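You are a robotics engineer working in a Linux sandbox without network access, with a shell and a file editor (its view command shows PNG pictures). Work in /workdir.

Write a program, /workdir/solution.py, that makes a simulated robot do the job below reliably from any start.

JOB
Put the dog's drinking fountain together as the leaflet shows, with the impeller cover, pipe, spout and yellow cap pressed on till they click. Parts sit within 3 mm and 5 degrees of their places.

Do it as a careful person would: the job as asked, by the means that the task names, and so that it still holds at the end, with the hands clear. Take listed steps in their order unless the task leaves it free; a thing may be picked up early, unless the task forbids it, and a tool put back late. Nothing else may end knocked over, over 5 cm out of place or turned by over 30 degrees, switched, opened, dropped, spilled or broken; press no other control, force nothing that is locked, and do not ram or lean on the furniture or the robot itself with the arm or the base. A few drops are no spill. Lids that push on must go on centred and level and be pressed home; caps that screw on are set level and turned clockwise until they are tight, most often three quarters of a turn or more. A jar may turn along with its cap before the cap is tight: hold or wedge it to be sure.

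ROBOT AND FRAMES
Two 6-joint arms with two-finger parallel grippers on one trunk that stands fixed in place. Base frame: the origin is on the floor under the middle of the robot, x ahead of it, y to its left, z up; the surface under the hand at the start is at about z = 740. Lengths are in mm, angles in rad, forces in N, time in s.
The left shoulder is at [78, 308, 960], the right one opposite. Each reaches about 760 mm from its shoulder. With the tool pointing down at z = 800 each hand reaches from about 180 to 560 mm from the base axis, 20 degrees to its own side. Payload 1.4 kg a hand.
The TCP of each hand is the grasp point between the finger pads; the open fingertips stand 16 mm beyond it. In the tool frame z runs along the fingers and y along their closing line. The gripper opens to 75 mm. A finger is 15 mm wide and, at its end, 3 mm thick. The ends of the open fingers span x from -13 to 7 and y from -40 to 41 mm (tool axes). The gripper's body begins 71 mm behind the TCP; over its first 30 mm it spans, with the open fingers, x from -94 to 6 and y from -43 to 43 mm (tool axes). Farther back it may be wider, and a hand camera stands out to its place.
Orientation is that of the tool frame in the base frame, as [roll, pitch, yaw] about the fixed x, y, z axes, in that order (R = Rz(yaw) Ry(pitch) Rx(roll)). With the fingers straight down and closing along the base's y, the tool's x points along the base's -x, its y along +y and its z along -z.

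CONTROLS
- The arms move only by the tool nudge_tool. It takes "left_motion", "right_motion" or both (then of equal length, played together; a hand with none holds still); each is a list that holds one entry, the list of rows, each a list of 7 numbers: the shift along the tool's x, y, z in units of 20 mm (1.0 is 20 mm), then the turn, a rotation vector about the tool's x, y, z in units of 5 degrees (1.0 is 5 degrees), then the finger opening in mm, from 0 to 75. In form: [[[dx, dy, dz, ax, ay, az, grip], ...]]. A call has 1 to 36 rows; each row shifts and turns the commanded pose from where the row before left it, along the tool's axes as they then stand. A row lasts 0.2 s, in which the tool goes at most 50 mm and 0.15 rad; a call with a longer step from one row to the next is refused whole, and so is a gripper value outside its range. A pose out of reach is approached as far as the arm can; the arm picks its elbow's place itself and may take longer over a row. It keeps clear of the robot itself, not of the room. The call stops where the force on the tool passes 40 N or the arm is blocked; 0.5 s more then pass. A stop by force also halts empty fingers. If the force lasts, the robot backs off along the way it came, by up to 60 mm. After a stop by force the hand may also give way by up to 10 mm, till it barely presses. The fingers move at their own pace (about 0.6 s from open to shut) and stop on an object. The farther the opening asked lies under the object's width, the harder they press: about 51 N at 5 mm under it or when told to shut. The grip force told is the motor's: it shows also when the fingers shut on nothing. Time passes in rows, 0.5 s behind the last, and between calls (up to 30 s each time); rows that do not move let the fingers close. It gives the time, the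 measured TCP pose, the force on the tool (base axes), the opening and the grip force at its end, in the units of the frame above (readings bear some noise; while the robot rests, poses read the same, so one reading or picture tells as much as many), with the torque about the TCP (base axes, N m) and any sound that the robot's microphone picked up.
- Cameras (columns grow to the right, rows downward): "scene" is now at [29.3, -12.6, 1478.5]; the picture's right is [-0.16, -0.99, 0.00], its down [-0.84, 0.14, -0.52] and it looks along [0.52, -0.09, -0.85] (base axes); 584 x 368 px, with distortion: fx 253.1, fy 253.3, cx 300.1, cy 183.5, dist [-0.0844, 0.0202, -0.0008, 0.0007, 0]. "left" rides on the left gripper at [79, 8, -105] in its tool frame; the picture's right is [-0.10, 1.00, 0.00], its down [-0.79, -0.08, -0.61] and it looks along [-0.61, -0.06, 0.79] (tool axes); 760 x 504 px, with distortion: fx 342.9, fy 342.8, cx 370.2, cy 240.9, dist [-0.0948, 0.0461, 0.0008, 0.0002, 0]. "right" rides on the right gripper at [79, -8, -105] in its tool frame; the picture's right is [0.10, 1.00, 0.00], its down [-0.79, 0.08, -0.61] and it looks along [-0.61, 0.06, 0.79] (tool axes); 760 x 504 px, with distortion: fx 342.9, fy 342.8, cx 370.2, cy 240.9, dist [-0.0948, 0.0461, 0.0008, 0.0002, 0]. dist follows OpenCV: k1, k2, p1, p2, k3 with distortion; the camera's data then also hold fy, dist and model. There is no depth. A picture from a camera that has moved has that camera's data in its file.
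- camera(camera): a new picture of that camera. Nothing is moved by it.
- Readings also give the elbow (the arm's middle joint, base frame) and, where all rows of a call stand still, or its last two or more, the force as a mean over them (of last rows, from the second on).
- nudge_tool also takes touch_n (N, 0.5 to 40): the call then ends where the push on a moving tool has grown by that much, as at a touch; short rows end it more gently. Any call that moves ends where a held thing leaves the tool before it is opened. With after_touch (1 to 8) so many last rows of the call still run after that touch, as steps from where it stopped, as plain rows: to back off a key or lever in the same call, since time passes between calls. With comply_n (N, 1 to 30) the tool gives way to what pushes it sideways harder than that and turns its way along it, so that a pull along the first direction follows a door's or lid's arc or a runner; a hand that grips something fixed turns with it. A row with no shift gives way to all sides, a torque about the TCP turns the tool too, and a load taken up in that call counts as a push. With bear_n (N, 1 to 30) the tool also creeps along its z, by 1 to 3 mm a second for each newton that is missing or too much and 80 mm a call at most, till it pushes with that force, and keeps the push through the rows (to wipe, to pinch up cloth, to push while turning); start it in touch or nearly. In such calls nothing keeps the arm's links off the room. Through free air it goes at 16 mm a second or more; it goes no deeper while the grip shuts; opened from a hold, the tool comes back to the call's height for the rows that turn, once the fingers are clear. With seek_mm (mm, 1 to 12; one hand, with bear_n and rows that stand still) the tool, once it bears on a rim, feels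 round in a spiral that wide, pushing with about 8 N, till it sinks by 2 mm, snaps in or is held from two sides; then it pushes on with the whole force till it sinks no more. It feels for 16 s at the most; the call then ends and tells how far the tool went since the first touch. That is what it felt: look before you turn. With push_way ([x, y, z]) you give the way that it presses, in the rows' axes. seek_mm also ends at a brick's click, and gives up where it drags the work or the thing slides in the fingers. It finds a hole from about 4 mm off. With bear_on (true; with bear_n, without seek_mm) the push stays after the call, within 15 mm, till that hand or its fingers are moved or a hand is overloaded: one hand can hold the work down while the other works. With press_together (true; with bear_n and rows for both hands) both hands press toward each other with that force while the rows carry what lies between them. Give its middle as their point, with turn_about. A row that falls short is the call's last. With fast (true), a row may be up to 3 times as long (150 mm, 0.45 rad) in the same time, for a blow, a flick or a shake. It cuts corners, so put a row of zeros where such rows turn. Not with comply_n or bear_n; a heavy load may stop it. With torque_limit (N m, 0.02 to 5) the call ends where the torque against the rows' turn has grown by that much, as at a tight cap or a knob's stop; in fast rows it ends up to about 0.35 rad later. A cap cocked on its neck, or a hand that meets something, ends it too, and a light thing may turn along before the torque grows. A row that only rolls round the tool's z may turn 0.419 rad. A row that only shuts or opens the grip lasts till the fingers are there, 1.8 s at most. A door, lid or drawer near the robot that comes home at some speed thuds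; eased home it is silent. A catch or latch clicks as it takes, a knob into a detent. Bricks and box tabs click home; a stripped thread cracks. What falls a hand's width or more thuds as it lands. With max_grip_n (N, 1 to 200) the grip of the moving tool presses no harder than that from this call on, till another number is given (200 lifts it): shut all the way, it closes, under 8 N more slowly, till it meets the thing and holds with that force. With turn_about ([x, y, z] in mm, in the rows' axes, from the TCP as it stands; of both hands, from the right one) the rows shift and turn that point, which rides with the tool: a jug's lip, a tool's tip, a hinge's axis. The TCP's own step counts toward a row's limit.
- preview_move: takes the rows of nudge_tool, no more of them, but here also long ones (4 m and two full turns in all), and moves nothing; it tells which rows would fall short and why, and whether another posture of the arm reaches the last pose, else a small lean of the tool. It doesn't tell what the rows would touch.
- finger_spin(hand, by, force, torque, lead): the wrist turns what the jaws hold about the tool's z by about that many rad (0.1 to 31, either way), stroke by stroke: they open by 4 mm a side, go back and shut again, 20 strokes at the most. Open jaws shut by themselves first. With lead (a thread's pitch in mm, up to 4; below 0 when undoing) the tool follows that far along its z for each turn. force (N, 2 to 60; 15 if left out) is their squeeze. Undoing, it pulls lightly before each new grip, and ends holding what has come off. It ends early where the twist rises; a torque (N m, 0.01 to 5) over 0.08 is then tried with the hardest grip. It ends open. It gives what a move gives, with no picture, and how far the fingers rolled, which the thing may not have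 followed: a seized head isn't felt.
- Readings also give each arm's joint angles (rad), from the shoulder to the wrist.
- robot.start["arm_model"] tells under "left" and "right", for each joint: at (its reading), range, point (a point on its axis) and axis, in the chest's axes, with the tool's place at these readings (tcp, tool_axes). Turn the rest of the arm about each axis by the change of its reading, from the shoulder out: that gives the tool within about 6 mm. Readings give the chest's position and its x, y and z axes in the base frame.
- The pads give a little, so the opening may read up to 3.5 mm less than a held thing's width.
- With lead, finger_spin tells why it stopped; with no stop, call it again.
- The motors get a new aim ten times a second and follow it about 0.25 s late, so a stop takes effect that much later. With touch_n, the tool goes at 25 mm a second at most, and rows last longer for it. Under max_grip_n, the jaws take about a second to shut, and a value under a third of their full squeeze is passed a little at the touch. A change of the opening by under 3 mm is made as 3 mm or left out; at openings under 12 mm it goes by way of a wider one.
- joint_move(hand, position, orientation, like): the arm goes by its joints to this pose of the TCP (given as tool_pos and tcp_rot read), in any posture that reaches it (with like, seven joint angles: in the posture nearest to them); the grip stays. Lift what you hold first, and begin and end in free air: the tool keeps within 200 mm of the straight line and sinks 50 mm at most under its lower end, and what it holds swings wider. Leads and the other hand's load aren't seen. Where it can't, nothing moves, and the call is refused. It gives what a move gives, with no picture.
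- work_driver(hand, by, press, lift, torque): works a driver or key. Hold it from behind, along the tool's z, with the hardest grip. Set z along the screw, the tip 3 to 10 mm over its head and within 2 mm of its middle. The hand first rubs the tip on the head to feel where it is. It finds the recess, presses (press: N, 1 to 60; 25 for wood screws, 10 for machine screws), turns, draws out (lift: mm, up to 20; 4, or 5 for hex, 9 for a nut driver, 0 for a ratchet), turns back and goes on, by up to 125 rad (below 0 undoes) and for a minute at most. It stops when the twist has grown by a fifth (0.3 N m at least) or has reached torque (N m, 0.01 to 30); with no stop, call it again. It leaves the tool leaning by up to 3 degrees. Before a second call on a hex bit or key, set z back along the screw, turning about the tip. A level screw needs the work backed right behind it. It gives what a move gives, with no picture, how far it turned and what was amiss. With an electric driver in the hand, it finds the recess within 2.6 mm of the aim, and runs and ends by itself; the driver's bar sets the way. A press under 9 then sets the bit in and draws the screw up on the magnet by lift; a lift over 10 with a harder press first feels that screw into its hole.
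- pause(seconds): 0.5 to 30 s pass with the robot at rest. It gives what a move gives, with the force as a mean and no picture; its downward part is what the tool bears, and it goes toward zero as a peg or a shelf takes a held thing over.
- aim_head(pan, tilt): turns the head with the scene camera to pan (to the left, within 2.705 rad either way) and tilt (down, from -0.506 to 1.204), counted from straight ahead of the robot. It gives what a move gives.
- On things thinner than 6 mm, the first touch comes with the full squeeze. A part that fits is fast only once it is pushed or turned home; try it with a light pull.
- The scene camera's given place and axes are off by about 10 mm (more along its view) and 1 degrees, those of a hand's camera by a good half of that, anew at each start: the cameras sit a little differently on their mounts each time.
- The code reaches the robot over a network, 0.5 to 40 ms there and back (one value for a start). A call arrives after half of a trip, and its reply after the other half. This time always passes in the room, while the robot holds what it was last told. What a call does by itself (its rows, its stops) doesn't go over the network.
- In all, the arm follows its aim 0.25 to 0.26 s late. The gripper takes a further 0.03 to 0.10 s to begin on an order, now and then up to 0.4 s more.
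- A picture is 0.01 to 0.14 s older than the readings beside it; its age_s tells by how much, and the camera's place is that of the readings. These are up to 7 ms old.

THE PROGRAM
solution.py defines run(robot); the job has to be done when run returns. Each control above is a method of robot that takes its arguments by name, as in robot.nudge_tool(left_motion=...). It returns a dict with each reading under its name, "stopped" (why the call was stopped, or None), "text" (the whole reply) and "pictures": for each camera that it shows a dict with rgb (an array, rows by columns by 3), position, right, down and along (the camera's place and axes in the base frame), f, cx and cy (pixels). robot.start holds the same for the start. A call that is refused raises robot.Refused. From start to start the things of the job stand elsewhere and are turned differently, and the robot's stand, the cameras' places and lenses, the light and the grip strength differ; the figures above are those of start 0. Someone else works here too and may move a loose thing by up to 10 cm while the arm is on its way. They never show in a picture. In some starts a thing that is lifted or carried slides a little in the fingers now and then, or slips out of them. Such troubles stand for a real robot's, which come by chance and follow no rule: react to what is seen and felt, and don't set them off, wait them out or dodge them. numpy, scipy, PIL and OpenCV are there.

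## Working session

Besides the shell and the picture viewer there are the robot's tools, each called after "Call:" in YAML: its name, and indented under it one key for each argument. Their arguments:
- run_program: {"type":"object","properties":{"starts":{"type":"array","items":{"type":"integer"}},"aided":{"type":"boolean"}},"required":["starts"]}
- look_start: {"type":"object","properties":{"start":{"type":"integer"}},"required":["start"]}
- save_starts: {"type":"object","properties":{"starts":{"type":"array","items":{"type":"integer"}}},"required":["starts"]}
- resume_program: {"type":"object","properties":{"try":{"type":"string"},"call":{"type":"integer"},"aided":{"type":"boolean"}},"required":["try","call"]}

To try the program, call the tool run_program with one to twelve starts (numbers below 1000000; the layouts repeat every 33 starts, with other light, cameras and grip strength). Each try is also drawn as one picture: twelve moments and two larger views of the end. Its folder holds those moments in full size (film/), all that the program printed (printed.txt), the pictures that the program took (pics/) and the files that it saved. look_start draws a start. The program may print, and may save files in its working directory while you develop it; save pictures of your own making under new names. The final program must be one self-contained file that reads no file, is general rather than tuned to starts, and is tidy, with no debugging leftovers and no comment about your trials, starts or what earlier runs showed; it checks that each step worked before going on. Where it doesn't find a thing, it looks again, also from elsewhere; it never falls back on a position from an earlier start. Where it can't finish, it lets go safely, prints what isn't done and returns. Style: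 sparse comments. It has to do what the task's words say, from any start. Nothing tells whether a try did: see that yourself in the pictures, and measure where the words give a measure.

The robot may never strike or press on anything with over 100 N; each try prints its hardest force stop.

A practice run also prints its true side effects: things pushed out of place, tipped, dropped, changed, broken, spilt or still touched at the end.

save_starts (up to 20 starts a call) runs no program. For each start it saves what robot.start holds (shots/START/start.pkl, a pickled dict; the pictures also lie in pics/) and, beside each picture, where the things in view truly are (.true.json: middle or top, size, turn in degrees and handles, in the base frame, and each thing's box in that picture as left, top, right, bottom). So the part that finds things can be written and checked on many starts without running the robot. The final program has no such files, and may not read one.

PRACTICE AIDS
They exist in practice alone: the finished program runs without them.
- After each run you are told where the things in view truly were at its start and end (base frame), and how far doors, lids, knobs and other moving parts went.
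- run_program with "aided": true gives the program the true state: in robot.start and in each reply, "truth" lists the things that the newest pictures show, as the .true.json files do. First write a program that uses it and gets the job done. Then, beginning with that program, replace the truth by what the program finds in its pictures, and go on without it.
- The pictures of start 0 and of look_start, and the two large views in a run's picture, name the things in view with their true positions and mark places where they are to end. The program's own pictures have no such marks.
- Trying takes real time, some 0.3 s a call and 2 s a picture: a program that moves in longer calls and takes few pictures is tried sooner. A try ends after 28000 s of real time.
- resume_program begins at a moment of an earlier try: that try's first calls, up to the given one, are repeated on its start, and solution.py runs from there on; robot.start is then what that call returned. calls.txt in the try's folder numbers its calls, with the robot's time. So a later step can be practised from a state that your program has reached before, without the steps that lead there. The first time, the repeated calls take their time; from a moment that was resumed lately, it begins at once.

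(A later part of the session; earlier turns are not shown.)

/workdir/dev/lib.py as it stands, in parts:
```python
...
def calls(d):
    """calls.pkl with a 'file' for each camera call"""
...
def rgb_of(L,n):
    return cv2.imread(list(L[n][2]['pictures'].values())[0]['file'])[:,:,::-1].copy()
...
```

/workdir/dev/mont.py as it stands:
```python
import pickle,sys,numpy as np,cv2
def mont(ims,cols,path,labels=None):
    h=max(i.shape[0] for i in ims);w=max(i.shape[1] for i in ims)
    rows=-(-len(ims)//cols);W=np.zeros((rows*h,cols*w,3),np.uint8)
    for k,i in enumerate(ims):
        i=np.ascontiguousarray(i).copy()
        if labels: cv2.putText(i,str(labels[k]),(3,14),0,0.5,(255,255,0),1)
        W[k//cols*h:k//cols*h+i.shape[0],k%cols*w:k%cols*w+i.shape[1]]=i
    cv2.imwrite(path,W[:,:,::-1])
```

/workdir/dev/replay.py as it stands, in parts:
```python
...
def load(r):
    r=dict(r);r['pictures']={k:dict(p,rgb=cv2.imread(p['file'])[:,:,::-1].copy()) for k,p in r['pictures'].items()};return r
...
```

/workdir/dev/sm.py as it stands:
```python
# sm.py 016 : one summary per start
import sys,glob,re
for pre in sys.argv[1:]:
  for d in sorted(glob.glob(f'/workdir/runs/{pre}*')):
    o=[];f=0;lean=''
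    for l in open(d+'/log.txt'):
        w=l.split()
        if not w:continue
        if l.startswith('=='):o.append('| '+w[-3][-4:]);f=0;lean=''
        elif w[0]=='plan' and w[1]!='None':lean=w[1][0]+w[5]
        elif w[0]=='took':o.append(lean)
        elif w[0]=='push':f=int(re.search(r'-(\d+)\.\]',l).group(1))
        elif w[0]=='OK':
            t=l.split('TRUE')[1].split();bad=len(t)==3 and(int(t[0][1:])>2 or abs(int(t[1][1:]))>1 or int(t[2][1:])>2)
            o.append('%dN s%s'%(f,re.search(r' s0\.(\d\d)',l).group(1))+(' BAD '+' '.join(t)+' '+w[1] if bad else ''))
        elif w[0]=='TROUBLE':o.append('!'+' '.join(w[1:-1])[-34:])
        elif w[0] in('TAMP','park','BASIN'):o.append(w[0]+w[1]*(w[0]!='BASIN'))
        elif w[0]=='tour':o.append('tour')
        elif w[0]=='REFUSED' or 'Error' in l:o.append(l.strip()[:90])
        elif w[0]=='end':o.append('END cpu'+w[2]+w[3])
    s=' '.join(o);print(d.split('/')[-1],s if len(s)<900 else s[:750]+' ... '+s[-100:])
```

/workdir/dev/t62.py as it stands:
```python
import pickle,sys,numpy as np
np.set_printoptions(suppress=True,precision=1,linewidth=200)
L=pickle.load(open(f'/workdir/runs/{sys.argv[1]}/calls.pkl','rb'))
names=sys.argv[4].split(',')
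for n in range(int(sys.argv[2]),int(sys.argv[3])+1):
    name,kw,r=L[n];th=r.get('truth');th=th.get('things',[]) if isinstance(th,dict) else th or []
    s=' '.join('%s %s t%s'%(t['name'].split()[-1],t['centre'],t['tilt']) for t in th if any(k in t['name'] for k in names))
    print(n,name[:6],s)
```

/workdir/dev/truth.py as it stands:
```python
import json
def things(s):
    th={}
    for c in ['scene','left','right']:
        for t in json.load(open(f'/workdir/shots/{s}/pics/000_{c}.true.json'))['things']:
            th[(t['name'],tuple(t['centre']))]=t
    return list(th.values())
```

Call:
run_program:
  starts: [205,113,175,163,182,132,212,213,216,219,222,225]
  aided: true

```text
start 205: the program ran to its end; ended at 419 s after 412 calls; force stops 0; side effects: none; picture: runs/030_start205/film.png
truly, at the start (base frame, mm): fountain basin middle [440.0, -65.0, 786.0], turned -91.0 degrees; pump motor middle [319.0, 142.0, 763.0], turned 0.0 degrees; pump impeller middle [353.0, 90.0, 763.0], turned 76.0 degrees; foam ring middle [370.0, -228.0, 760.0], turned -151.0 degrees; filter plate middle [502.0, 255.0, 761.0], turned -170.0 degrees; carbon filter middle [299.0, 328.0, 757.0], turned -143.0 degrees; carbon filter middle [336.0, 245.0, 758.0], turned -96.0 degrees; drinking dish middle [506.0, -421.0, 761.0], turned 94.0 degrees; impeller cover middle [410.0, 76.0, 764.0], turned -91.0 degrees; riser pipe middle [475.0, 74.0, 788.0], turned -91.0 degrees; dome spout middle [521.0, -261.0, 761.0], turned -119.0 degrees; spout cap middle [280.0, -333.0, 757.0], turned 83.0 degrees; drying board middle [378.0, 187.0, 744.0], turned -91.0 degrees; drying board middle [389.0, -370.0, 744.0], turned -90.0 degrees; leaflet middle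 [679.0, -85.0, 873.0], turned -90.0 degrees
truly, at the end (base frame, mm): fountain basin middle [440.0, -65.0, 786.0], turned -91.0 degrees; filter plate middle [439.0, -65.0, 818.0], turned 159.0 degrees; carbon filter middle [391.0, -46.0, 819.0], turned 111.0 degrees; carbon filter middle [488.0, -84.0, 819.0], turned -85.0 degrees; drinking dish middle [439.0, -65.0, 839.0], turned 149.0 degrees; riser pipe middle [439.0, -65.0, 830.0], turned -19.0 degrees; dome spout middle [439.0, -65.0, 870.0], turned -47.0 degrees; spout cap middle [439.0, -65.0, 884.0], turned 90.0 degrees; drying board middle [389.0, -370.0, 744.0], turned -90.0 degrees; drying board middle [378.0, 187.0, 744.0], turned -91.0 degrees

start 113: the program ran to its end; ended at 478 s after 492 calls; force stops 0; side effects: none; picture: runs/030_start113/film.png
truly, at the start (base frame, mm): fountain basin middle [556.0, -75.0, 786.0], turned -91.0 degrees; pump motor middle [350.0, 127.0, 760.0], turned -116.0 degrees; pump impeller middle [447.0, 74.0, 763.0], turned 89.0 degrees; foam ring middle [362.0, -345.0, 761.0], turned 22.0 degrees; filter plate middle [550.0, 340.0, 761.0], turned 35.0 degrees; carbon filter middle [550.0, 171.0, 758.0], turned 109.0 degrees; carbon filter middle [355.0, 226.0, 756.0], turned 49.0 degrees; drinking dish middle [533.0, -462.0, 762.0], turned -142.0 degrees; impeller cover middle [520.0, 98.0, 764.0], turned -90.0 degrees; riser pipe middle [585.0, 97.0, 788.0], turned -90.0 degrees; dome spout middle [515.0, -233.0, 761.0], turned 112.0 degrees; spout cap middle [410.0, -313.0, 757.0], turned 6.0 degrees; drying board middle [486.0, 208.0, 744.0], turned -90.0 degrees; drying board middle [501.0, -390.0, 744.0], turned -70.0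 degrees
truly, at the end (base frame, mm): fountain basin middle [556.0, -75.0, 786.0], turned -91.0 degrees; filter plate middle [557.0, -75.0, 818.0], turned -10.0 degrees; carbon filter middle [609.0, -85.0, 819.0], turned 36.0 degrees; drinking dish middle [557.0, -75.0, 839.0], turned -106.0 degrees; riser pipe middle [556.0, -75.0, 830.0], turned -149.0 degrees; dome spout middle [556.0, -75.0, 870.0], turned 62.0 degrees; spout cap middle [556.0, -75.0, 884.0], turned 33.0 degrees; drying board middle [501.0, -390.0, 744.0], turned -70.0 degrees; drying board middle [486.0, 208.0, 744.0], turned -90.0 degrees

start 175: the program ran to its end; ended at 541 s after 594 calls; force stops 0; side effects: none; picture: runs/030_start175/film.png
truly, at the start (base frame, mm): fountain basin middle [498.0, -131.0, 786.0], turned -102.0 degrees; pump motor middle [346.0, 52.0, 763.0], turned 130.0 degrees; pump impeller middle [411.0, 61.0, 763.0], turned -86.0 degrees; foam ring middle [360.0, -357.0, 760.0], turned 105.0 degrees; filter plate middle [525.0, 221.0, 761.0], turned -86.0 degrees; carbon filter middle [366.0, 267.0, 758.0], turned -172.0 degrees; carbon filter middle [379.0, 168.0, 758.0], turned 170.0 degrees; drinking dish middle [454.0, -561.0, 762.0], turned 160.0 degrees; impeller cover middle [471.0, 65.0, 764.0], turned -86.0 degrees; riser pipe middle [536.0, 69.0, 788.0], turned -86.0 degrees; dome spout middle [444.0, -380.0, 763.0], turned -97.0 degrees; spout cap middle [507.0, -383.0, 757.0], turned -169.0 degrees; drying board middle [429.0, 173.0, 744.0], turned -86.0 degrees; drying board middle [480.0, -477.0, 744.0], turned -87.0 degrees; leaflet middle [738.0, -147.0, 873.0], turned -91.0 degrees
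truly, at the end (base frame, mm): fountain basin middle [499.0, -131.0, 786.0], turned -102.0 degrees; filter plate middle [499.0, -131.0, 818.0], turned -112.0 degrees; drinking dish middle [499.0, -131.0, 839.0], turned -152.0 degrees; riser pipe middle [500.0, -131.0, 830.0], turned 13.0 degrees; dome spout middle [500.0, -131.0, 870.0], turned -62.0 degrees; spout cap middle [500.0, -131.0, 884.0], turned -140.0 degrees; drying board middle [480.0, -477.0, 744.0], turned -87.0 degrees; drying board middle [429.0, 173.0, 744.0], turned -86.0 degrees

start 163: the program ran to its end; ended at 395 s after 386 calls; force stops 0; side effects: none; picture: runs/030_start163/film.png
truly, at the start (base frame, mm): fountain basin middle [468.0, -38.0, 786.0], turned 92.0 degrees; pump motor middle [465.0, 202.0, 763.0], turned -169.0 degrees; pump impeller middle [418.0, 186.0, 763.0], turned -78.0 degrees; foam ring middle [421.0, -221.0, 761.0], turned -175.0 degrees; filter plate middle [487.0, 354.0, 761.0], turned -163.0 degrees; carbon filter middle [330.0, 323.0, 758.0], turned 30.0 degrees; carbon filter middle [339.0, 225.0, 758.0], turned -96.0 degrees; drinking dish middle [491.0, -443.0, 760.0], turned 73.0 degrees; impeller cover middle [505.0, 130.0, 760.0], turned -172.0 degrees; riser pipe middle [555.0, 174.0, 788.0], turned -84.0 degrees; dome spout middle [301.0, -214.0, 761.0], turned -177.0 degrees; spout cap middle [332.0, -306.0, 757.0], turned 163.0 degrees; drying board middle [444.0, 273.0, 744.0], turned -84.0 degrees; drying board middle [434.0, -329.0, 744.0], turned -90.0 degrees
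truly, at the end (base frame, mm): fountain basin middle [460.0, -43.0, 786.0], turned 93.0 degrees; filter plate middle [460.0, -43.0, 818.0], turned 151.0 degrees; carbon filter middle [415.0, -18.0, 819.0], turned -25.0 degrees; carbon filter middle [505.0, -69.0, 819.0], turned -106.0 degrees; drinking dish middle [460.0, -44.0, 839.0], turned 138.0 degrees; riser pipe middle [461.0, -43.0, 830.0], turned -110.0 degrees; dome spout middle [461.0, -43.0, 870.0], turned 128.0 degrees; spout cap middle [461.0, -43.0, 884.0], turned -169.0 degrees; drying board middle [434.0, -329.0, 744.0], turned -90.0 degrees; drying board middle [444.0, 273.0, 744.0], turned -84.0 degrees

start 182: the program ran to its end; ended at 411 s after 419 calls; force stops 0; side effects: none; picture: runs/030_start182/film.png
truly, at the start (base frame, mm): fountain basin middle [383.0, -41.0, 786.0], turned 176.0 degrees; pump motor middle [271.0, 144.0, 763.0], turned 146.0 degrees; pump impeller middle [351.0, 246.0, 763.0], turned -65.0 degrees; foam ring middle [339.0, -207.0, 761.0], turned 153.0 degrees; filter plate middle [426.0, 381.0, 761.0], turned -81.0 degrees; carbon filter middle [273.0, 347.0, 758.0], turned 15.0 degrees; carbon filter middle [351.0, 142.0, 758.0], turned -125.0 degrees; drinking dish middle [322.0, -402.0, 762.0], turned -31.0 degrees; impeller cover middle [434.0, 237.0, 764.0], turned 44.0 degrees; riser pipe middle [495.0, 146.0, 788.0], turned -82.0 degrees; dome spout middle [481.0, -205.0, 763.0], turned -165.0 degrees; spout cap middle [491.0, -280.0, 757.0], turned -124.0 degrees; drying board middle [380.0, 240.0, 744.0], turned -82.0 degrees; drying board middle [376.0, -321.0, 744.0], turned -87.0 degrees; leaflet middle [671.0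, 24.0, 873.0], turned -90.0 degrees
truly, at the end (base frame, mm): fountain basin middle [383.0, -41.0, 786.0], turned 176.0 degrees; filter plate middle [383.0, -40.0, 818.0], turned -136.0 degrees; carbon filter middle [345.0, -76.0, 819.0], turned -129.0 degrees; carbon filter middle [421.0, -4.0, 819.0], turned -124.0 degrees; drinking dish middle [383.0, -41.0, 839.0], turned 29.0 degrees; riser pipe middle [383.0, -41.0, 830.0], turned -58.0 degrees; dome spout middle [383.0, -41.0, 870.0], turned -124.0 degrees; spout cap middle [383.0, -41.0, 884.0], turned -92.0 degrees; drying board middle [376.0, -321.0, 744.0], turned -87.0 degrees; drying board middle [380.0, 240.0, 744.0], turned -82.0 degrees

start 132: the program ran to its end; ended at 408 s after 414 calls; force stops 0; side effects: none; picture: runs/030_start132/film.png
truly, at the start (base frame, mm): fountain basin middle [507.0, -131.0, 786.0], turned 164.0 degrees; pump motor middle [379.0, 74.0, 763.0], turned 5.0 degrees; pump impeller middle [376.0, 177.0, 763.0], turned 167.0 degrees; foam ring middle [433.0, -373.0, 761.0], turned -26.0 degrees; filter plate middle [579.0, 255.0, 761.0], turned -89.0 degrees; carbon filter middle [365.0, 269.0, 755.0], turned -129.0 degrees; carbon filter middle [440.0, 157.0, 758.0], turned -91.0 degrees; drinking dish middle [525.0, -552.0, 762.0], turned -17.0 degrees; impeller cover middle [530.0, 45.0, 764.0], turned -91.0 degrees; riser pipe middle [595.0, 44.0, 788.0], turned -91.0 degrees; spout cap middle [554.0, -402.0, 757.0], turned 168.0 degrees; drying board middle [491.0, -433.0, 744.0], turned -91.0 degrees; drying board middle [497.0, 156.0, 744.0], turned -91.0 degrees
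truly, at the end (base frame, mm): fountain basin middle [507.0, -131.0, 786.0], turned 164.0 degrees; filter plate middle [506.0, -131.0, 818.0], turned -130.0 degrees; carbon filter middle [472.0, -171.0, 819.0], turned 174.0 degrees; drinking dish middle [507.0, -131.0, 839.0], turned 30.0 degrees; dome spout middle [507.0, -131.0, 870.0], turned -73.0 degrees; spout cap middle [507.0, -131.0, 884.0], turned -161.0 degrees; drying board middle [491.0, -433.0, 744.0], turned -91.0 degrees; drying board middle [497.0, 156.0, 744.0], turned -91.0 degrees

start 212: the program ran to its end; ended at 829 s after 853 calls; force stops 0; side effects: none; picture: runs/030_start212/film.png
truly, at the start (base frame, mm): fountain basin middle [556.0, -76.0, 786.0], turned -91.0 degrees; pump motor middle [350.0, 127.0, 760.0], turned -116.0 degrees; pump impeller middle [447.0, 74.0, 763.0], turned 89.0 degrees; foam ring middle [361.0, -346.0, 761.0], turned 22.0 degrees; filter plate middle [550.0, 339.0, 761.0], turned 35.0 degrees; carbon filter middle [550.0, 170.0, 758.0], turned 109.0 degrees; carbon filter middle [356.0, 226.0, 756.0], turned 49.0 degrees; drinking dish middle [532.0, -462.0, 762.0], turned -142.0 degrees; impeller cover middle [520.0, 98.0, 764.0], turned -90.0 degrees; riser pipe middle [585.0, 97.0, 788.0], turned -90.0 degrees; dome spout middle [515.0, -233.0, 761.0], turned 112.0 degrees; spout cap middle [409.0, -314.0, 757.0], turned 6.0 degrees; drying board middle [486.0, 208.0, 744.0], turned -90.0 degrees; drying board middle [501.0, -390.0, 744.0], turned -70.0 degrees
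truly, at the end (base frame, mm): fountain basin middle [556.0, -75.0, 786.0], turned -91.0 degrees; drinking dish middle [555.0, -75.0, 839.0], turned -85.0 degrees; riser pipe middle [461.0, 447.0, 779.0], turned -74.0 degrees; dome spout middle [555.0, -75.0, 866.0], turned 66.0 degrees; spout cap middle [409.0, -314.0, 757.0], turned 6.0 degrees; drying board middle [501.0, -390.0, 744.0], turned -70.0 degrees; drying board middle [486.0, 208.0, 744.0], turned -90.0 degrees
The pipe looks home and was pressed hard, but its click was not made out.
Stopped (spout: it has moved). Not put on: spout, yellow cap

start 213: the program ran to its end; ended at 453 s after 441 calls; force stops 0; side effects: none; picture: runs/030_start213/film.png
truly, at the start (base frame, mm): fountain basin middle [513.0, -201.0, 786.0], turned -103.0 degrees; pump motor middle [416.0, -47.0, 760.0], turned -41.0 degrees; pump impeller middle [548.0, 18.0, 763.0], turned 116.0 degrees; foam ring middle [402.0, -394.0, 758.0], turned -70.0 degrees; filter plate middle [623.0, 211.0, 761.0], turned -162.0 degrees; carbon filter middle [413.0, 244.0, 755.0], turned -33.0 degrees; carbon filter middle [416.0, 116.0, 758.0], turned -36.0 degrees; drinking dish middle [614.0, -565.0, 761.0], turned 147.0 degrees; impeller cover middle [465.0, 21.0, 764.0], turned -88.0 degrees; riser pipe middle [639.0, -10.0, 788.0], turned -90.0 degrees; dome spout middle [676.0, -359.0, 760.0], turned 91.0 degrees; spout cap middle [441.0, -488.0, 757.0], turned 70.0 degrees; drying board middle [539.0, -470.0, 744.0], turned -90.0 degrees
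truly, at the end (base frame, mm): fountain basin middle [513.0, -201.0, 786.0], turned -103.0 degrees; filter plate middle [514.0, -201.0, 818.0], turned 151.0 degrees; carbon filter middle [469.0, -177.0, 819.0], turned -99.0 degrees; carbon filter middle [560.0, -226.0, 819.0], turned -78.0 degrees; drinking dish middle [514.0, -201.0, 839.0], turned -175.0 degrees; riser pipe middle [514.0, -201.0, 830.0], turned -101.0 degrees; dome spout middle [514.0, -201.0, 870.0], turned 114.0 degrees; spout cap middle [514.0, -201.0, 884.0], turned 95.0 degrees; drying board middle [539.0, -470.0, 744.0], turned -90.0 degrees

start 216: the program ran to its end; ended at 416 s after 392 calls; force stops 0; side effects: none; picture: runs/030_start216/film.png
truly, at the start (base frame, mm): fountain basin middle [442.0, -99.0, 786.0], turned -11.0 degrees; pump motor middle [409.0, 140.0, 763.0], turned -89.0 degrees; pump impeller middle [543.0, 160.0, 763.0], turned 97.0 degrees; foam ring middle [451.0, -355.0, 761.0], turned -5.0 degrees; filter plate middle [583.0, 291.0, 761.0], turned -79.0 degrees; carbon filter middle [400.0, 335.0, 758.0], turned -89.0 degrees; carbon filter middle [402.0, 245.0, 758.0], turned -89.0 degrees; drinking dish middle [598.0, -432.0, 761.0], turned -179.0 degrees; impeller cover middle [527.0, 99.0, 760.0], turned 1.0 degrees; riser pipe middle [604.0, 140.0, 788.0], turned -89.0 degrees; dome spout middle [609.0, -252.0, 763.0], turned -122.0 degrees; spout cap middle [494.0, -260.0, 757.0], turned -90.0 degrees; drying board middle [502.0, 248.0, 744.0], turned -89.0 degrees; drying board middle [489.0, -370.0, 744.0], turned -90.0 degrees
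truly, at the end (base frame, mm): fountain basin middle [443.0, -100.0, 786.0], turned -11.0 degrees; filter plate middle [443.0, -100.0, 818.0], turned -129.0 degrees; carbon filter middle [410.0, -141.0, 819.0], turned -130.0 degrees; carbon filter middle [475.0, -60.0, 819.0], turned -114.0 degrees; drinking dish middle [443.0, -100.0, 839.0], turned -128.0 degrees; riser pipe middle [442.0, -100.0, 830.0], turned -122.0 degrees; dome spout middle [442.0, -100.0, 870.0], turned -122.0 degrees; spout cap middle [442.0, -100.0, 884.0], turned -42.0 degrees; drying board middle [489.0, -370.0, 744.0], turned -90.0 degrees; drying board middle [502.0, 248.0, 744.0], turned -89.0 degrees

start 219: the program ran to its end; ended at 462 s after 444 calls; force stops 0; side effects: none; picture: runs/030_start219/film.png
truly, at the start (base frame, mm): fountain basin middle [530.0, -78.0, 786.0], turned -93.0 degrees; pump motor middle [467.0, 170.0, 763.0], turned -2.0 degrees; pump impeller middle [452.0, 70.0, 763.0], turned 101.0 degrees; foam ring middle [394.0, -271.0, 761.0], turned -53.0 degrees; filter plate middle [587.0, 300.0, 761.0], turned -94.0 degrees; carbon filter middle [385.0, 344.0, 755.0], turned 51.0 degrees; carbon filter middle [385.0, 200.0, 758.0], turned -91.0 degrees; drinking dish middle [551.0, -501.0, 760.0], turned -122.0 degrees; impeller cover middle [527.0, 137.0, 764.0], turned 65.0 degrees; riser pipe middle [584.0, 88.0, 788.0], turned -91.0 degrees; dome spout middle [552.0, -265.0, 763.0], turned -143.0 degrees; spout cap middle [376.0, -445.0, 757.0], turned 35.0 degrees; drying board middle [485.0, 199.0, 744.0], turned -91.0 degrees; drying board middle [475.0, -394.0, 744.0], turned -85.0 degrees
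truly, at the end (base frame, mm): fountain basin middle [531.0, -78.0, 786.0], turned -93.0 degrees; filter plate middle [531.0, -79.0, 818.0], turned -142.0 degrees; carbon filter middle [491.0, -110.0, 819.0], turned -41.0 degrees; carbon filter middle [572.0, -47.0, 819.0], turned -113.0 degrees; drinking dish middle [531.0, -78.0, 839.0], turned -79.0 degrees; riser pipe middle [530.0, -79.0, 830.0], turned -108.0 degrees; dome spout middle [530.0, -79.0, 870.0], turned -118.0 degrees; spout cap middle [530.0, -79.0, 884.0], turned 85.0 degrees; drying board middle [475.0, -394.0, 744.0], turned -85.0 degrees; drying board middle [485.0, 199.0, 744.0], turned -91.0 degrees

start 222: the program ran to its end; ended at 436 s after 407 calls; force stops 0; side effects: none; picture: runs/030_start222/film.png
truly, at the start (base frame, mm): fountain basin middle [408.0, -91.0, 786.0], turned -84.0 degrees; pump motor middle [279.0, 113.0, 760.0], turned 100.0 degrees; pump impeller middle [339.0, 127.0, 763.0], turned 0.0 degrees; foam ring middle [297.0, -333.0, 761.0], turned -173.0 degrees; filter plate middle [494.0, 331.0, 761.0], turned 141.0 degrees; carbon filter middle [310.0, 294.0, 758.0], turned -89.0 degrees; carbon filter middle [293.0, 218.0, 758.0], turned -107.0 degrees; drinking dish middle [501.0, -440.0, 762.0], turned 17.0 degrees; impeller cover middle [404.0, 72.0, 764.0], turned 60.0 degrees; riser pipe middle [514.0, 97.0, 788.0], turned -89.0 degrees; dome spout middle [434.0, -283.0, 763.0], turned 120.0 degrees; spout cap middle [312.0, -429.0, 757.0], turned 158.0 degrees; drying board middle [412.0, 205.0, 744.0], turned -89.0 degrees; drying board middle [399.0, -423.0, 744.0], turned -74.0 degrees
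truly, at the end (base frame, mm): fountain basin middle [408.0, -91.0, 786.0], turned -84.0 degrees; filter plate middle [408.0, -90.0, 818.0], turned 76.0 degrees; carbon filter middle [421.0, -40.0, 819.0], turned 141.0 degrees; drinking dish middle [408.0, -91.0, 839.0], turned 34.0 degrees; riser pipe middle [408.0, -91.0, 830.0], turned -108.0 degrees; dome spout middle [408.0, -91.0, 870.0], turned -154.0 degrees; spout cap middle [408.0, -91.0, 884.0], turned -129.0 degrees; drying board middle [399.0, -423.0, 744.0], turned -74.0 degrees; drying board middle [412.0, 205.0, 744.0], turned -89.0 degrees

start 225: the program ran to its end; ended at 383 s after 370 calls; force stops 0; side effects: none; picture: runs/030_start225/film.png
truly, at the start (base frame, mm): fountain basin middle [375.0, -40.0, 786.0], turned -57.0 degrees; pump motor middle [267.0, 192.0, 760.0], turned -46.0 degrees; pump impeller middle [381.0, 148.0, 763.0], turned -86.0 degrees; foam ring middle [274.0, -264.0, 761.0], turned -103.0 degrees; filter plate middle [502.0, 345.0, 761.0], turned 16.0 degrees; carbon filter middle [275.0, 349.0, 758.0], turned 136.0 degrees; carbon filter middle [288.0, 283.0, 758.0], turned -2.0 degrees; drinking dish middle [362.0, -436.0, 762.0], turned -175.0 degrees; impeller cover middle [441.0, 152.0, 764.0], turned -86.0 degrees; riser pipe middle [505.0, 157.0, 788.0], turned -86.0 degrees; dome spout middle [528.0, -329.0, 760.0], turned 68.0 degrees; spout cap middle [370.0, -254.0, 757.0], turned -30.0 degrees; drying board middle [398.0, 259.0, 744.0], turned -86.0 degrees; drying board middle [390.0, -338.0, 744.0], turned -89.0 degrees; leaflet middle [670.0, -58.0, 873.0], turned -86.0 degrees
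truly, at the end (base frame, mm): fountain basin middle [375.0, -40.0, 786.0], turned -57.0 degrees; filter plate middle [375.0, -40.0, 818.0], turned -31.0 degrees; carbon filter middle [331.0, -13.0, 819.0], turned 54.0 degrees; carbon filter middle [420.0, -67.0, 819.0], turned 7.0 degrees; drinking dish middle [375.0, -40.0, 839.0], turned -109.0 degrees; riser pipe middle [374.0, -40.0, 830.0], turned -124.0 degrees; dome spout middle [374.0, -40.0, 870.0], turned 101.0 degrees; spout cap middle [374.0, -40.0, 884.0], turned -6.0 degrees; drying board middle [390.0, -338.0, 744.0], turned -89.0 degrees; drying board middle [398.0, 259.0, 744.0], turned -86.0 degrees
```

```bash
cd /workdir; python3 dev/t61.py plate,dish 030 | cut -c1-200; grep -n "^==" runs/030_start212/log.txt; python3 dev/sm.py 030 | cut -c1-200
```

```text
== plate
030_start212 #212 h65 rel [ 0.3 -0.2] true off [-0.1  0. ] miss [ 7.7 -6.8 14.3] basin seen 0
030_start212 #217 h66 rel [-0.  -0.4] true off [ 8.4 -3.2] miss [ 4.2 -1.1  8.1] basin seen 0
030_start212 #221 h61 rel [ 0.1 -0.3] true off [ 4.2 -1.1] miss [ 6.4 -3.  14.4] basin seen 0
030_start212 #240 h26 rel [-0.9 -0.9] true off [0.9 1. ] miss [ 2.5 -1.2  9.2] basin seen 1
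030_start212 #245 h20 rel [-0.4 -0.4] true off [ 2.9 -1.6] miss [ 2.9 -0.3 13.8] basin seen 2
030_start212 #251 h20 rel [-0.   0.4] true off [ 2.7 -1.6] miss [ 2.4 -2.1 10.9] basin seen 3
030_start213 #271 h19 rel [0.5 0.9] true off [1.9 1.6] miss [-0.7  0.7 10.2] basin seen 1
030_start222 #237 h55 rel [-0.6  0.2] true off [1. 0.] miss [ 2.7 -3.  13.7] basin seen 0
030_start222 #243 h48 rel [-0.6  1.2] true off [ 2.1 -1.2] miss [ 4.2 -6.3 13.9] basin seen 0
12 rel mean [-0.5 -0.7] sd [0.8 0.6] |rel| pct [1.3 1.4 1.5 2. ] |true off| [1.  1.5 1.5 2.1] basin seen [11  0  1]
0 11 1.2861735591444976
1 1 1.32077418374393
== dish
030_start175 #476 h44 rel [4.9 0.1] true off [ 5.8 -1.1] miss [ 1.6 -0.9  8.7] basin seen 0
12 rel mean [0.3 0.1] sd [1.6 1.1] |rel| pct [1.2 1.8 3.  4.3] |true off| [1.4 1.7 2.7 4.9] basin seen [12]
0 12 2.0001157373919547
1 0 nan
3:== motor #21 t22
28:== impeller #54 t82
51:== impeller cover #83 t106
73:== foam ring #109 t135
93:== pipe #135 t164
131:== filter plate #183 t217
229:== carbon filter #328 t384
267:== carbon filter #377 t435
289:== dish #409 t465
320:== spout #451 t497
030_start113 tour | otor r28 17N s48 | ller r28 12N s56 | over l35 12N s56 | ring r28 7N s81 | pipe l42 park#215 r28 7N s69 | late l42 0N s72 | lter l14 park#304 r35 12N s49 | lter r28 12N s68 | dish 
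030_start132 tour | otor r14 17N s44 | ller r28 12N s57 | over r28 12N s63 | ring r7 0N s81 | pipe l42 7N s71 | late l49 0N s63 | lter r28 12N s74 | lter l0 park#279 r7 12N s70 | dish r21 0N s71 | pou
030_start163 tour | otor l14 BASIN r14 17N s44 | ller l21 12N s52 | over l21 12N s55 | ring r7 7N s87 | pipe l21 7N s67 | late l28 0N s73 | lter l28 12N s46 | lter l7 12N s61 | dish r14 0N s61 | pout 
030_start175 tour | otor r14 17N s47 | ller r14 12N s66 | over r28 12N s57 | ring r14 BASIN 0N s86 | pipe l42 park#214 r14 BASIN park#307 r0 17N s65 | late l42 0N s60 | lter r28 12N s57 BAD r1 z2 t0 #
030_start182 tour | otor r14 17N s41 | ller l7 TAMP#81 12N s74 | over l7 TAMP#126 12N s65 | ring r0 0N s85 BAD r3 z0 t0 #169 | pipe l7 17N s74 | late l14 0N s76 | lter l7 12N s73 | lter l7 12N s74 | d
030_start205 tour | otor l14 12N s53 | ller r7 12N s64 | over r14 12N s53 | ring r35 7N s71 | pipe l21 17N s72 | late l21 0N s75 | lter l28 12N s70 | lter l7 12N s77 | dish r7 0N s64 | pout r28 TAMP#3
030_start212 tour | otor r28 17N s53 | ller r28 12N s51 | over l35 12N s69 | ring r28 0N s80 | pipe l42 TAMP#159 ! pose is now the measured one #173 TAMP#175 !the arm was held up #179 22N s77 | late l
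030_start213 tour | otor r14 17N s41 | ller r35 12N s38 | over r14 12N s65 | ring r7 r0 0N s88 | pipe r49 17N s75 | late l28 park#220 r21 7N s74 | lter r21 12N s71 | lter l42 12N s70 | dish r42 0N s67
030_start216 tour tour | otor r28 17N s47 | ller l21 12N s71 | over l21 TAMP#134 17N s58 | ring r0 0N s84 | pipe l28 7N s77 | late l28 0N s77 | lter l21 12N s81 | lter l28 12N s75 | dish r28 0N s59 | 
030_start219 tour | otor l0 park#30 r14 17N s36 | ller r21 12N s61 | over l35 12N s51 | ring r14 0N s83 | pipe l35 17N s64 | late l42 0N s67 | lter r35 12N s58 | lter l35 12N s53 | dish r21 ! pose is 
030_start222 tour | otor r14 17N s39 | ller l14 12N s69 | over r14 17N s58 | ring r0 0N s83 | pipe l21 TAMP#190 22N s82 | late l21 7N s74 | lter l7 12N s75 | lter r28 12N s55 | dish r0 0N s61 | pout r
030_start225 tour | otor l14 TAMP#51 17N s46 | ller l7 12N s72 | over l7 17N s70 | ring r0 7N s82 | pipe l7 17N s77 | late l14 0N s76 | lter l21 12N s75 | lter l7 12N s69 | dish r0 0N s56 | pout r21 1/workdir/dev/t61.py:21: RuntimeWarning: Mean of empty slice.
  m=(R[:,4]>0)==k;print(k,m.sum(),np.sqrt((R[m,:2]**2).sum(1).mean()))
numpy/_core/_methods.py:144: RuntimeWarning: invalid value encountered in scalar divide
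  ret = ret.dtype.type(ret / rcount)
```

```bash
cd /workdir; sed -n 93,140p runs/030_start212/log.txt | sed 's/  */ /g;s/\[ /[/g' | cut -c1-230; python3 dev/t62.py 030_start212 135 190 pipe,cover | grep camera
```

```text
== pipe #135 t164
 plan left cost 1.9 lean 42 seat
 look #138 t174 w30.0 pipe [584.9 95.7 787.4] t0.4 s0.74 true[0.1 1.3 0.6] t0 | bas62 cov64 rin69 pip74 -fil
 settle pipe [584.9 95.7 787.4] t0.4 s0.74 true[0.1 1.3 0.6] t0
 plan left cost 1.9 lean 42 seat
 look #140 t175 w30.0 pipe [584.9 95.7 787.4] t0.3 s0.80 true[0.1 1.3 0.6] t0 | bas59 pip80 -fil
 look #142 t177 w30.0 pipe [585. 95.7 787.5] t0.4 s0.65 true[0. 1.3 0.5] t0 | bas68 boa90 pip65 fil81 -fil
 took #143 t178 w16.2
 look #145 t179 w16.2 pipe [584.6 95.9 807. ] t3.3 s0.79 true[-0.6 1.1 -1. ] t1 | bas57 boa88 pip79 fil83 -fil
 look #147 t182 w16.2 pipe [553.1 -78.3 901.4] t0.7 s0.83 true[-1.1 1.3 -0.4] t3 seat[-2.9 -1.1 71.6] relerr[-0.3 -0.5 -0.6] | bas61 boa81 rin92 pip83 dis67 spo60 -fil
 look #149 t183 w16.2 pipe [554.5 -79.1 855.5] t0.3 s0.82 true[-1.5 2.1 -1.5] t3 seat[-1.4 -2.4 25.8] relerr[-0.8 0.3 -1.8] | bas61 cov71 rin84 pip82 dis67 -fil
 look #151 t184 w16.2 pipe [555.9 -76.4 850. ] t0.3 s0.83 true[-0.9 1.4 -1. ] t3 seat[0.3 0.6 20.2] relerr[-0.3 -0.4 -1.2] | bas60 cov65 rin83 pip83 dis66 -fil
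 look #153 t185 w16.2 pipe [553.8 -77.1 841.1] t0.4 s0.82 true[0.2 3.1 -1.1] t3 seat[-0.6 0.6 11.4] relerr[-0.7 0.4 -1.4] | bas64!21 cov69 rin78 pip82 dis62 -fil
 slid #154 t186 F[0.4 -0.2 2.4] w16.2 off[6.5 -4.3 11.2] tilt1.6 miss [5.4 -3.2 12.5]
 relax #155 t187 F[-2.7 0.9 -1.6] w16.2 off[3.9 -2.2 8.8] tilt0.8
 look #156 t187 w16.2 pipe [557.4 -79.5 837.5] t0.5 s0.78 true[0.6 2.5 -0.5] t4 seat[3.1 -2.2 7.8] relerr[-4.1 2.8 -1.8] | bas66 pip78 dis59 -rin -fil
 release #156 t187
 look #159 t189 w26.0 pipe [555.8 -77.7 831.4] t1.7 s0.78 true[1.2 1.7 -0.4] t0 seat[1.7 -1.1 1.7] relerr[-0.9 0.2 -0.7] | bas60 rin77 pip78!19 dis70 spo60 -fil
 TAMP #159 t189
 look #163 t199 w11.3 pipe [556.2 -77.8 831.4] t0.5 s0.72 true[0.8 1.8 -0.4] t0 seat[0.9 -0.4 1.6] relerr[-0.6 0.3 -0.6] | bas62 boa53 cov43 rin75 pip72 pla53 fil64 -fil
 look #165 t200 w11.3 pipe [556.1 -77.8 831.5] t0.5 s0.71 true[0.9 1.8 -0.5] t0 seat[0.8 -0.3 1.7] relerr[-0.5 0.3 -0.7] | bas58 boa53 cov43 rin71 pip71 pla54 fil68 -fil
 look #167 t201 w11.3 pipe [556.1 -77.9 831.5] t0.6 s0.72 true[0.9 1.9 -0.5] t0 seat[0.7 -0.2 1.8] relerr[-0.4 0.4 -0.8] | bas57 boa54 cov43 rin75 pip72 pla54 fil68 -fil
 slid #168 t202 F[1.1 0.7 0.3] miss [0.7 -0.2 2.3]
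 push [-0. -0. -7.] #169 t203 F[0.4 -0.6 7.5]
 push [-0. -0. -12.] #170 t204 F[-5.7 -2.5 8.2]
 push [-0. -0. -17.] #171 t206 F[1.6 1.3 16.6]
 push [-0. -0. -22.] #172 t207 F[1.1 0.6 19.1]
 #173 {'stopped': 'stopped in row 3 (right hand): the arm was blocked; the commanded pose is now the measured one'}
 TROUBLE stopped in row 3 (right hand): the arm was blocked; the commanded pose is now the measured one #173 t208
 look #175 t209 w11.3 pipe [553.6 -78.5 832.3] t2.2 s0.74 true[1.4 3.5 -1.3] t0 seat[-0.7 -0.5 2.6] relerr[1.9 1.2 -1.6] | bas61 cov45 rin79 pip74 pla55 fil65 -fil
 TAMP #175 t209
 STOPS #176 t210 [-0.3 -2.2 7.9 -5.4 -0.2 -0.1] [-153.6 153.6]
 STOPS #178 t212 [0.7 1.1 -9.1 6.1 1.2 0.1] [-153.6 153.6]
 TROUBLE the arm was held up #179 t213
 STOPS #181 t216 [0.2 0.5 -6.6 4.4 0.5 0.1] [-153.6 153.6]
 look #183 t217 w29.4 pipe [553.4 -78.3 832.8] t1.9 s0.77 true[1.6 3.3 -1.8] t0 seat[-1. -0.6 3.1] relerr[2. 1.3 -2. ] | bas58 boa53 cov38 rin77 pip77 pla57 fil65 -fil
 recapture pipe [553.4 -78.3 832.8] t1.9 s0.77 true[1.6 3.3 -1.8] t0
 OK #183 t217 pipe [553.4 -78.3 832.8] t1.9 s0.77 true[1.6 3.3 -1.8] t0 [-1. -0.6 3.1] 81/78 TRUE r1 z1 t0
== filter plate #183 t217
 plan left cost 0.8 lean 42 seat
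 look #188 t228 w26.0 plate [549.7 338.4 761.4] t0.3 s0.57 true[0.3 0.6 -0.4] t0 | bas58 boa71 rin76 pip75 dis70 spo67 -fil
 look #190 t229 w26.0 plate [549.7 338.3 761.4] t0.3 s0.57 true[0.3 0.7 -0.4] t0 | bas48 boa73 cov58!20 rin73 pip69 dis69 -fil
 plan left cost 0.8 lean 42 seat
 look #192 t233 w42.0 plate [549.7 338.3 761.4] t0.3 s0.57 true[0.3 0.7 -0.4] t0 | -fil
 settle plate [549.7 338.3 761.4] t0.3 s0.57 true[0.3 0.7 -0.4] t0
 plan left cost 0.8 lean 42 seat
 look #194 t235 w42.0 plate [549.7 338.3 761.4] t0.3 s0.70 true[0.3 0.7 -0.4] t0 | pla70 fil73 -fil
 look #196 t236 w42.0 plate [549.7 338.2 761.4] t0.2 s0.65 true[0.3 0.8 -0.4] t0 | pla65 fil61 -fil
135 camera cover [555.0, -75.0, 788.0] t0 pipe [585.0, 97.0, 788.0] t0
138 camera cover [555.0, -75.0, 788.0] t0 pipe [585.0, 97.0, 788.0] t0
140 camera cover [555.0, -75.0, 788.0] t0 pipe [585.0, 97.0, 788.0] t0
142 camera cover [555.0, -75.0, 788.0] t0 pipe [585.0, 97.0, 788.0] t0
145 camera cover [555.0, -75.0, 788.0] t0 pipe [584.0, 97.0, 806.0] t1
147 camera cover [555.0, -75.0, 788.0] t0 pipe [552.0, -77.0, 901.0] t3
149 camera cover [555.0, -75.0, 788.0] t0 pipe [553.0, -77.0, 854.0] t3
151 camera cover [555.0, -75.0, 788.0] t0 pipe [555.0, -75.0, 849.0] t3
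153 camera cover [555.0, -75.0, 788.0] t0 pipe [554.0, -74.0, 840.0] t3
156 camera cover [559.0, -78.0, 789.0] t5 pipe [558.0, -77.0, 837.0] t4
159 camera cover [557.0, -76.0, 788.0] t0 pipe [557.0, -76.0, 831.0] t0
163 camera cover [557.0, -76.0, 788.0] t0 pipe [557.0, -76.0, 831.0] t0
165 camera cover [557.0, -76.0, 788.0] t0 pipe [557.0, -76.0, 831.0] t0
167 camera cover [557.0, -76.0, 788.0] t0 pipe [557.0, -76.0, 831.0] t0
175 camera cover [555.0, -75.0, 788.0] t0 pipe [555.0, -75.0, 831.0] t0
183 camera cover [555.0, -75.0, 788.0] t0 pipe [555.0, -75.0, 831.0] t0
188 camera cover [555.0, -75.0, 788.0] t0 pipe [555.0, -75.0, 831.0] t0
190 camera cover [555.0, -75.0, 788.0] t0 pipe [555.0, -75.0, 831.0] t0
```

```bash
cd /workdir; cat > dev/t64.py <<'E'
import pickle,sys,numpy as np
np.set_printoptions(suppress=True,precision=3,linewidth=220)
L=pickle.load(open(f'/workdir/runs/{sys.argv[1]}/calls.pkl','rb'));h=sys.argv[4]
for n in range(int(sys.argv[2]),int(sys.argv[3])+1):
    name,kw,r=L[n]
    if name!='camera':print(n,name[:5],len(kw.get(h+'_motion',[[]])[0]),r[h+'_tool_pos'],np.array(r[h+'_joint angles'])[[0,1,3,4,5,6]],'aim',L[n+1][2]['_aim'][h],r[h+'_ft_force'],r.get('heard') or '')
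E
python3 dev/t64.py 030_start212 160 184 right; python3 dev/t64.py 030_start212 148 158 left; python3 -c "
import pickle;L=pickle.load(open('/workdir/runs/030_start212/calls.pkl','rb'));print(L[173][2]['text'][:600]);print(L[0][2]['arm_model']['right']['range'])"
```

```text
160 nudge 0 [247.1, -411.1, 986.5] [-0.487 -0.077  1.868  1.318  1.569 -0.244] aim [-0.484 -0.076  1.869  1.318  1.566 -0.243] [0.8, 0.5, 0.2] 
161 nudge 16 [561.3, -81.3, 910.1] [ 0.415  0.977  0.677  1.068  1.531 -0.204] aim [ 0.416  0.96   0.715  1.035  1.528 -0.2  ] [-4.4, -2.1, -1.4] 
162 nudge 1 [561.5, -82.3, 905.2] [ 0.415  0.942  0.764  1.     1.534 -0.206] aim [ 0.412  0.935  0.761  1.005  1.532 -0.205] [5.6, 3.2, 1.2] 
164 nudge 1 [564.1, -81.6, 899.5] [ 0.414  0.944  0.785  0.97   1.532 -0.206] aim [ 0.412  0.952  0.786  0.969  1.529 -0.204] [1.4, 1.3, 1.1] 
166 nudge 1 [563.3, -81.3, 887.7] [ 0.415  0.958  0.803  0.951  1.534 -0.202] aim [ 0.411  0.955  0.815  0.945  1.529 -0.203] [-0.5, 0.1, 0.9] 
168 nudge 2 [563.2, -82.5, 882.6] [ 0.412  0.951  0.838  0.923  1.532 -0.204] aim [ 0.41   0.939  0.859  0.909  1.527 -0.207] [1.1, 0.7, 0.3] 
169 nudge 5 [563.5, -81.1, 880.9] [ 0.414  0.944  0.857  0.902  1.527 -0.204] aim [ 0.411  0.99   0.879  0.945  1.526 -0.203] [0.4, -0.6, 7.5] 
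170 nudge 3 [567.4, -80.9, 879.0] [ 0.41   0.946  0.864  0.88   1.522 -0.206] aim [ 0.411  1.023  0.899  0.964  1.525 -0.202] [-5.7, -2.5, 8.2] 
171 nudge 3 [566.7, -79.9, 878.5] [ 0.412  0.949  0.862  0.881  1.522 -0.204] aim [ 0.411  1.055  0.919  0.983  1.524 -0.201] [1.6, 1.3, 16.6] 
172 nudge 3 [567.8, -78.5, 876.0] [ 0.412  0.951  0.869  0.867  1.522 -0.202] aim [ 0.411  1.088  0.939  1.002  1.523 -0.2  ] [1.1, 0.6, 19.1] 
173 nudge 3 [569.4, -75.5, 845.3] [ 0.412  0.991  0.913  0.792  1.506 -0.202] aim [ 0.409  0.987  0.919  0.792  1.503 -0.204] [0.5, 0.3, -1.2] 
174 nudge 2 [572.6, -74.8, 883.6] [ 0.412  0.967  0.813  0.89   1.51  -0.202] aim [ 0.409  0.976  0.851  0.869  1.503 -0.204] [-6.0, -3.1, -1.2] 
176 nudge 1 [573.4, -73.5, 923.0] [ 0.414  1.012  0.572  1.084  1.51  -0.202] aim [ 0.409  0.998  0.671  1.021  1.503 -0.204] [0.1, 0.1, -0.2] 
177 joint 0 [570.5, -74.9, 907.0] [ 0.412  0.993  0.67   1.023  1.508 -0.202] aim [ 0.409  0.998  0.671  1.021  1.503 -0.204] [2.9, 1.8, 1.2] 
178 nudge 2 [556.6, -85.1, 894.7] [ 0.414  0.941  0.801  0.988  1.552 -0.147] aim [ 0.411  0.937  0.854  0.955  1.544 -0.149] [4.9, 1.8, 0.8] 
179 joint 0 [552.8, -86.4, 882.3] [ 0.414  0.932  0.866  0.948  1.548 -0.148] aim [ 0.411  0.937  0.854  0.955  1.544 -0.149] [-5.1, -3.0, -1.2] 
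180 pause 0 [553.2, -87.4, 882.1] [ 0.412  0.932  0.864  0.948  1.548 -0.148] aim [ 0.411  0.937  0.854  0.955  1.544 -0.149] [-0.7, -0.3, 0.1] 
181 nudge 3 [550.5, -88.6, 896.8] [ 0.41   0.948  0.777  1.038  1.545 -0.148] aim [ 0.409  0.949  0.765  1.049  1.542 -0.15 ] [-2.6, -0.4, -1.4] 
182 nudge 2 [549.5, -89.6, 899.8] [ 0.41   0.949  0.761  1.059  1.543 -0.148] aim [ 0.409  0.955  0.744  1.074  1.54  -0.15 ] [1.8, 1.5, -0.3] 
184 nudge 1 [550.7, -88.3, 913.6] [ 0.41   0.974  0.658  1.134  1.543 -0.148] aim [ 0.408  0.969  0.678  1.13   1.54  -0.15 ] [0.5, 0.4, -0.2] 
148 nudge 3 [545.7, -69.8, 872.8] [0.632 0.881 1.15  0.316 1.529 0.091] aim [0.628 0.892 1.145 0.318 1.527 0.09 ] [4.5, -2.5, -0.8] 
150 nudge 1 [547.6, -66.7, 867.7] [0.628 0.885 1.169 0.291 1.532 0.08 ] aim [0.625 0.892 1.169 0.289 1.533 0.082] [0.2, -0.4, -0.2] 
152 nudge 1 [545.2, -67.6, 858.5] [0.63  0.892 1.192 0.264 1.527 0.086] aim [0.627 0.898 1.184 0.267 1.527 0.088] [-4.1, 4.1, 1.4] 
154 nudge 3 [550.8, -71.4, 858.1] [0.63  0.899 1.201 0.215 1.529 0.086] aim [0.631 0.915 1.216 0.215 1.535 0.084] [0.4, -0.2, 2.4] 
155 nudge 1 [548.8, -69.8, 855.8] [0.63  0.899 1.199 0.229 1.527 0.087] aim [0.627 0.902 1.191 0.22  1.529 0.086] [-2.7, 0.9, -1.6] 
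157 nudge 1 [550.8, -71.8, 858.6] [0.632 0.899 1.196 0.222 1.529 0.087] aim [0.627 0.902 1.191 0.22  1.529 0.086] [-0.1, 0.6, -0.6] 
158 nudge 4 [552.5, -71.7, 901.4] [0.628 0.86  1.096 0.356 1.527 0.086] aim [0.628 0.853 1.087 0.367 1.529 0.087] [-2.5, 0.6, -0.8] 
time_s: 208.4
left_tool_pos: [253.6, 423.3, 986.5]
left_tcp_rot: [-3.082, 0.098, -2.725]
left_ft_force: [0.3, 0.0, -0.1]
left_wrist_torque: [-0.02, -0.01, 0.02]
left_width: 26.0
left_finger_force: 0.0
left_joint angles: [-0.59, -0.077, 0.0, 1.861, 1.271, 1.496, -0.171]
left_elbow: [60.0, 300.1, 1223.0]
right_tool_pos: [569.4, -75.5, 845.3]
right_tcp_rot: [-3.108, 0.448, -2.505]
right_ft_force: [0.5, 0.3, -1.2]
right_wrist_torque: [-0.01, 0.04, -0.06]
right_width: 11.3
right_finger_force: 0.1
right_joint angles: [0.412, 0.991, 0.0, 0.913, 0.792, 1.506, -0.202]
right_elbow: [280.9, -203.0, 1104.
[[-2.58309, 3.01942], [-1.53589, 2.05949], [0.0, 0.0], [0.03491, 3.05433], [-1.53589, 1.53589], [0.03491, 3.10669], [-2.05949, 2.05949]]
```

```bash
cd /workdir; python3 - <<'E'
import sys;sys.path.insert(0,'dev')
from lib import *
L=calls('030_start212');ims=[];lab=[]
for n in (153,156,167,175,183):
    ims.append(cv2.resize(rgb_of(L,n)[::-1,::-1],None,fx=.6,fy=.6));lab.append(str(n))
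import glob
f=sorted(glob.glob('runs/030_start212/film/*'));print(f)
mont(ims,3,'/workdir/out/a.png',lab)
E
```

```text
['runs/030_start212/film/00_0s.png', 'runs/030_start212/film/01_53s.png', 'runs/030_start212/film/02_90s.png', 'runs/030_start212/film/03_114s.png', 'runs/030_start212/film/04_160s.png', 'runs/030_start212/film/05_200s.png', 'runs/030_start212/film/06_277s.png', 'runs/030_start212/film/07_350s.png', 'runs/030_start212/film/08_483s.png', 'runs/030_start212/film/09_598s.png', 'runs/030_start212/film/10_779s.png', 'runs/030_start212/film/11_829s.png']
```

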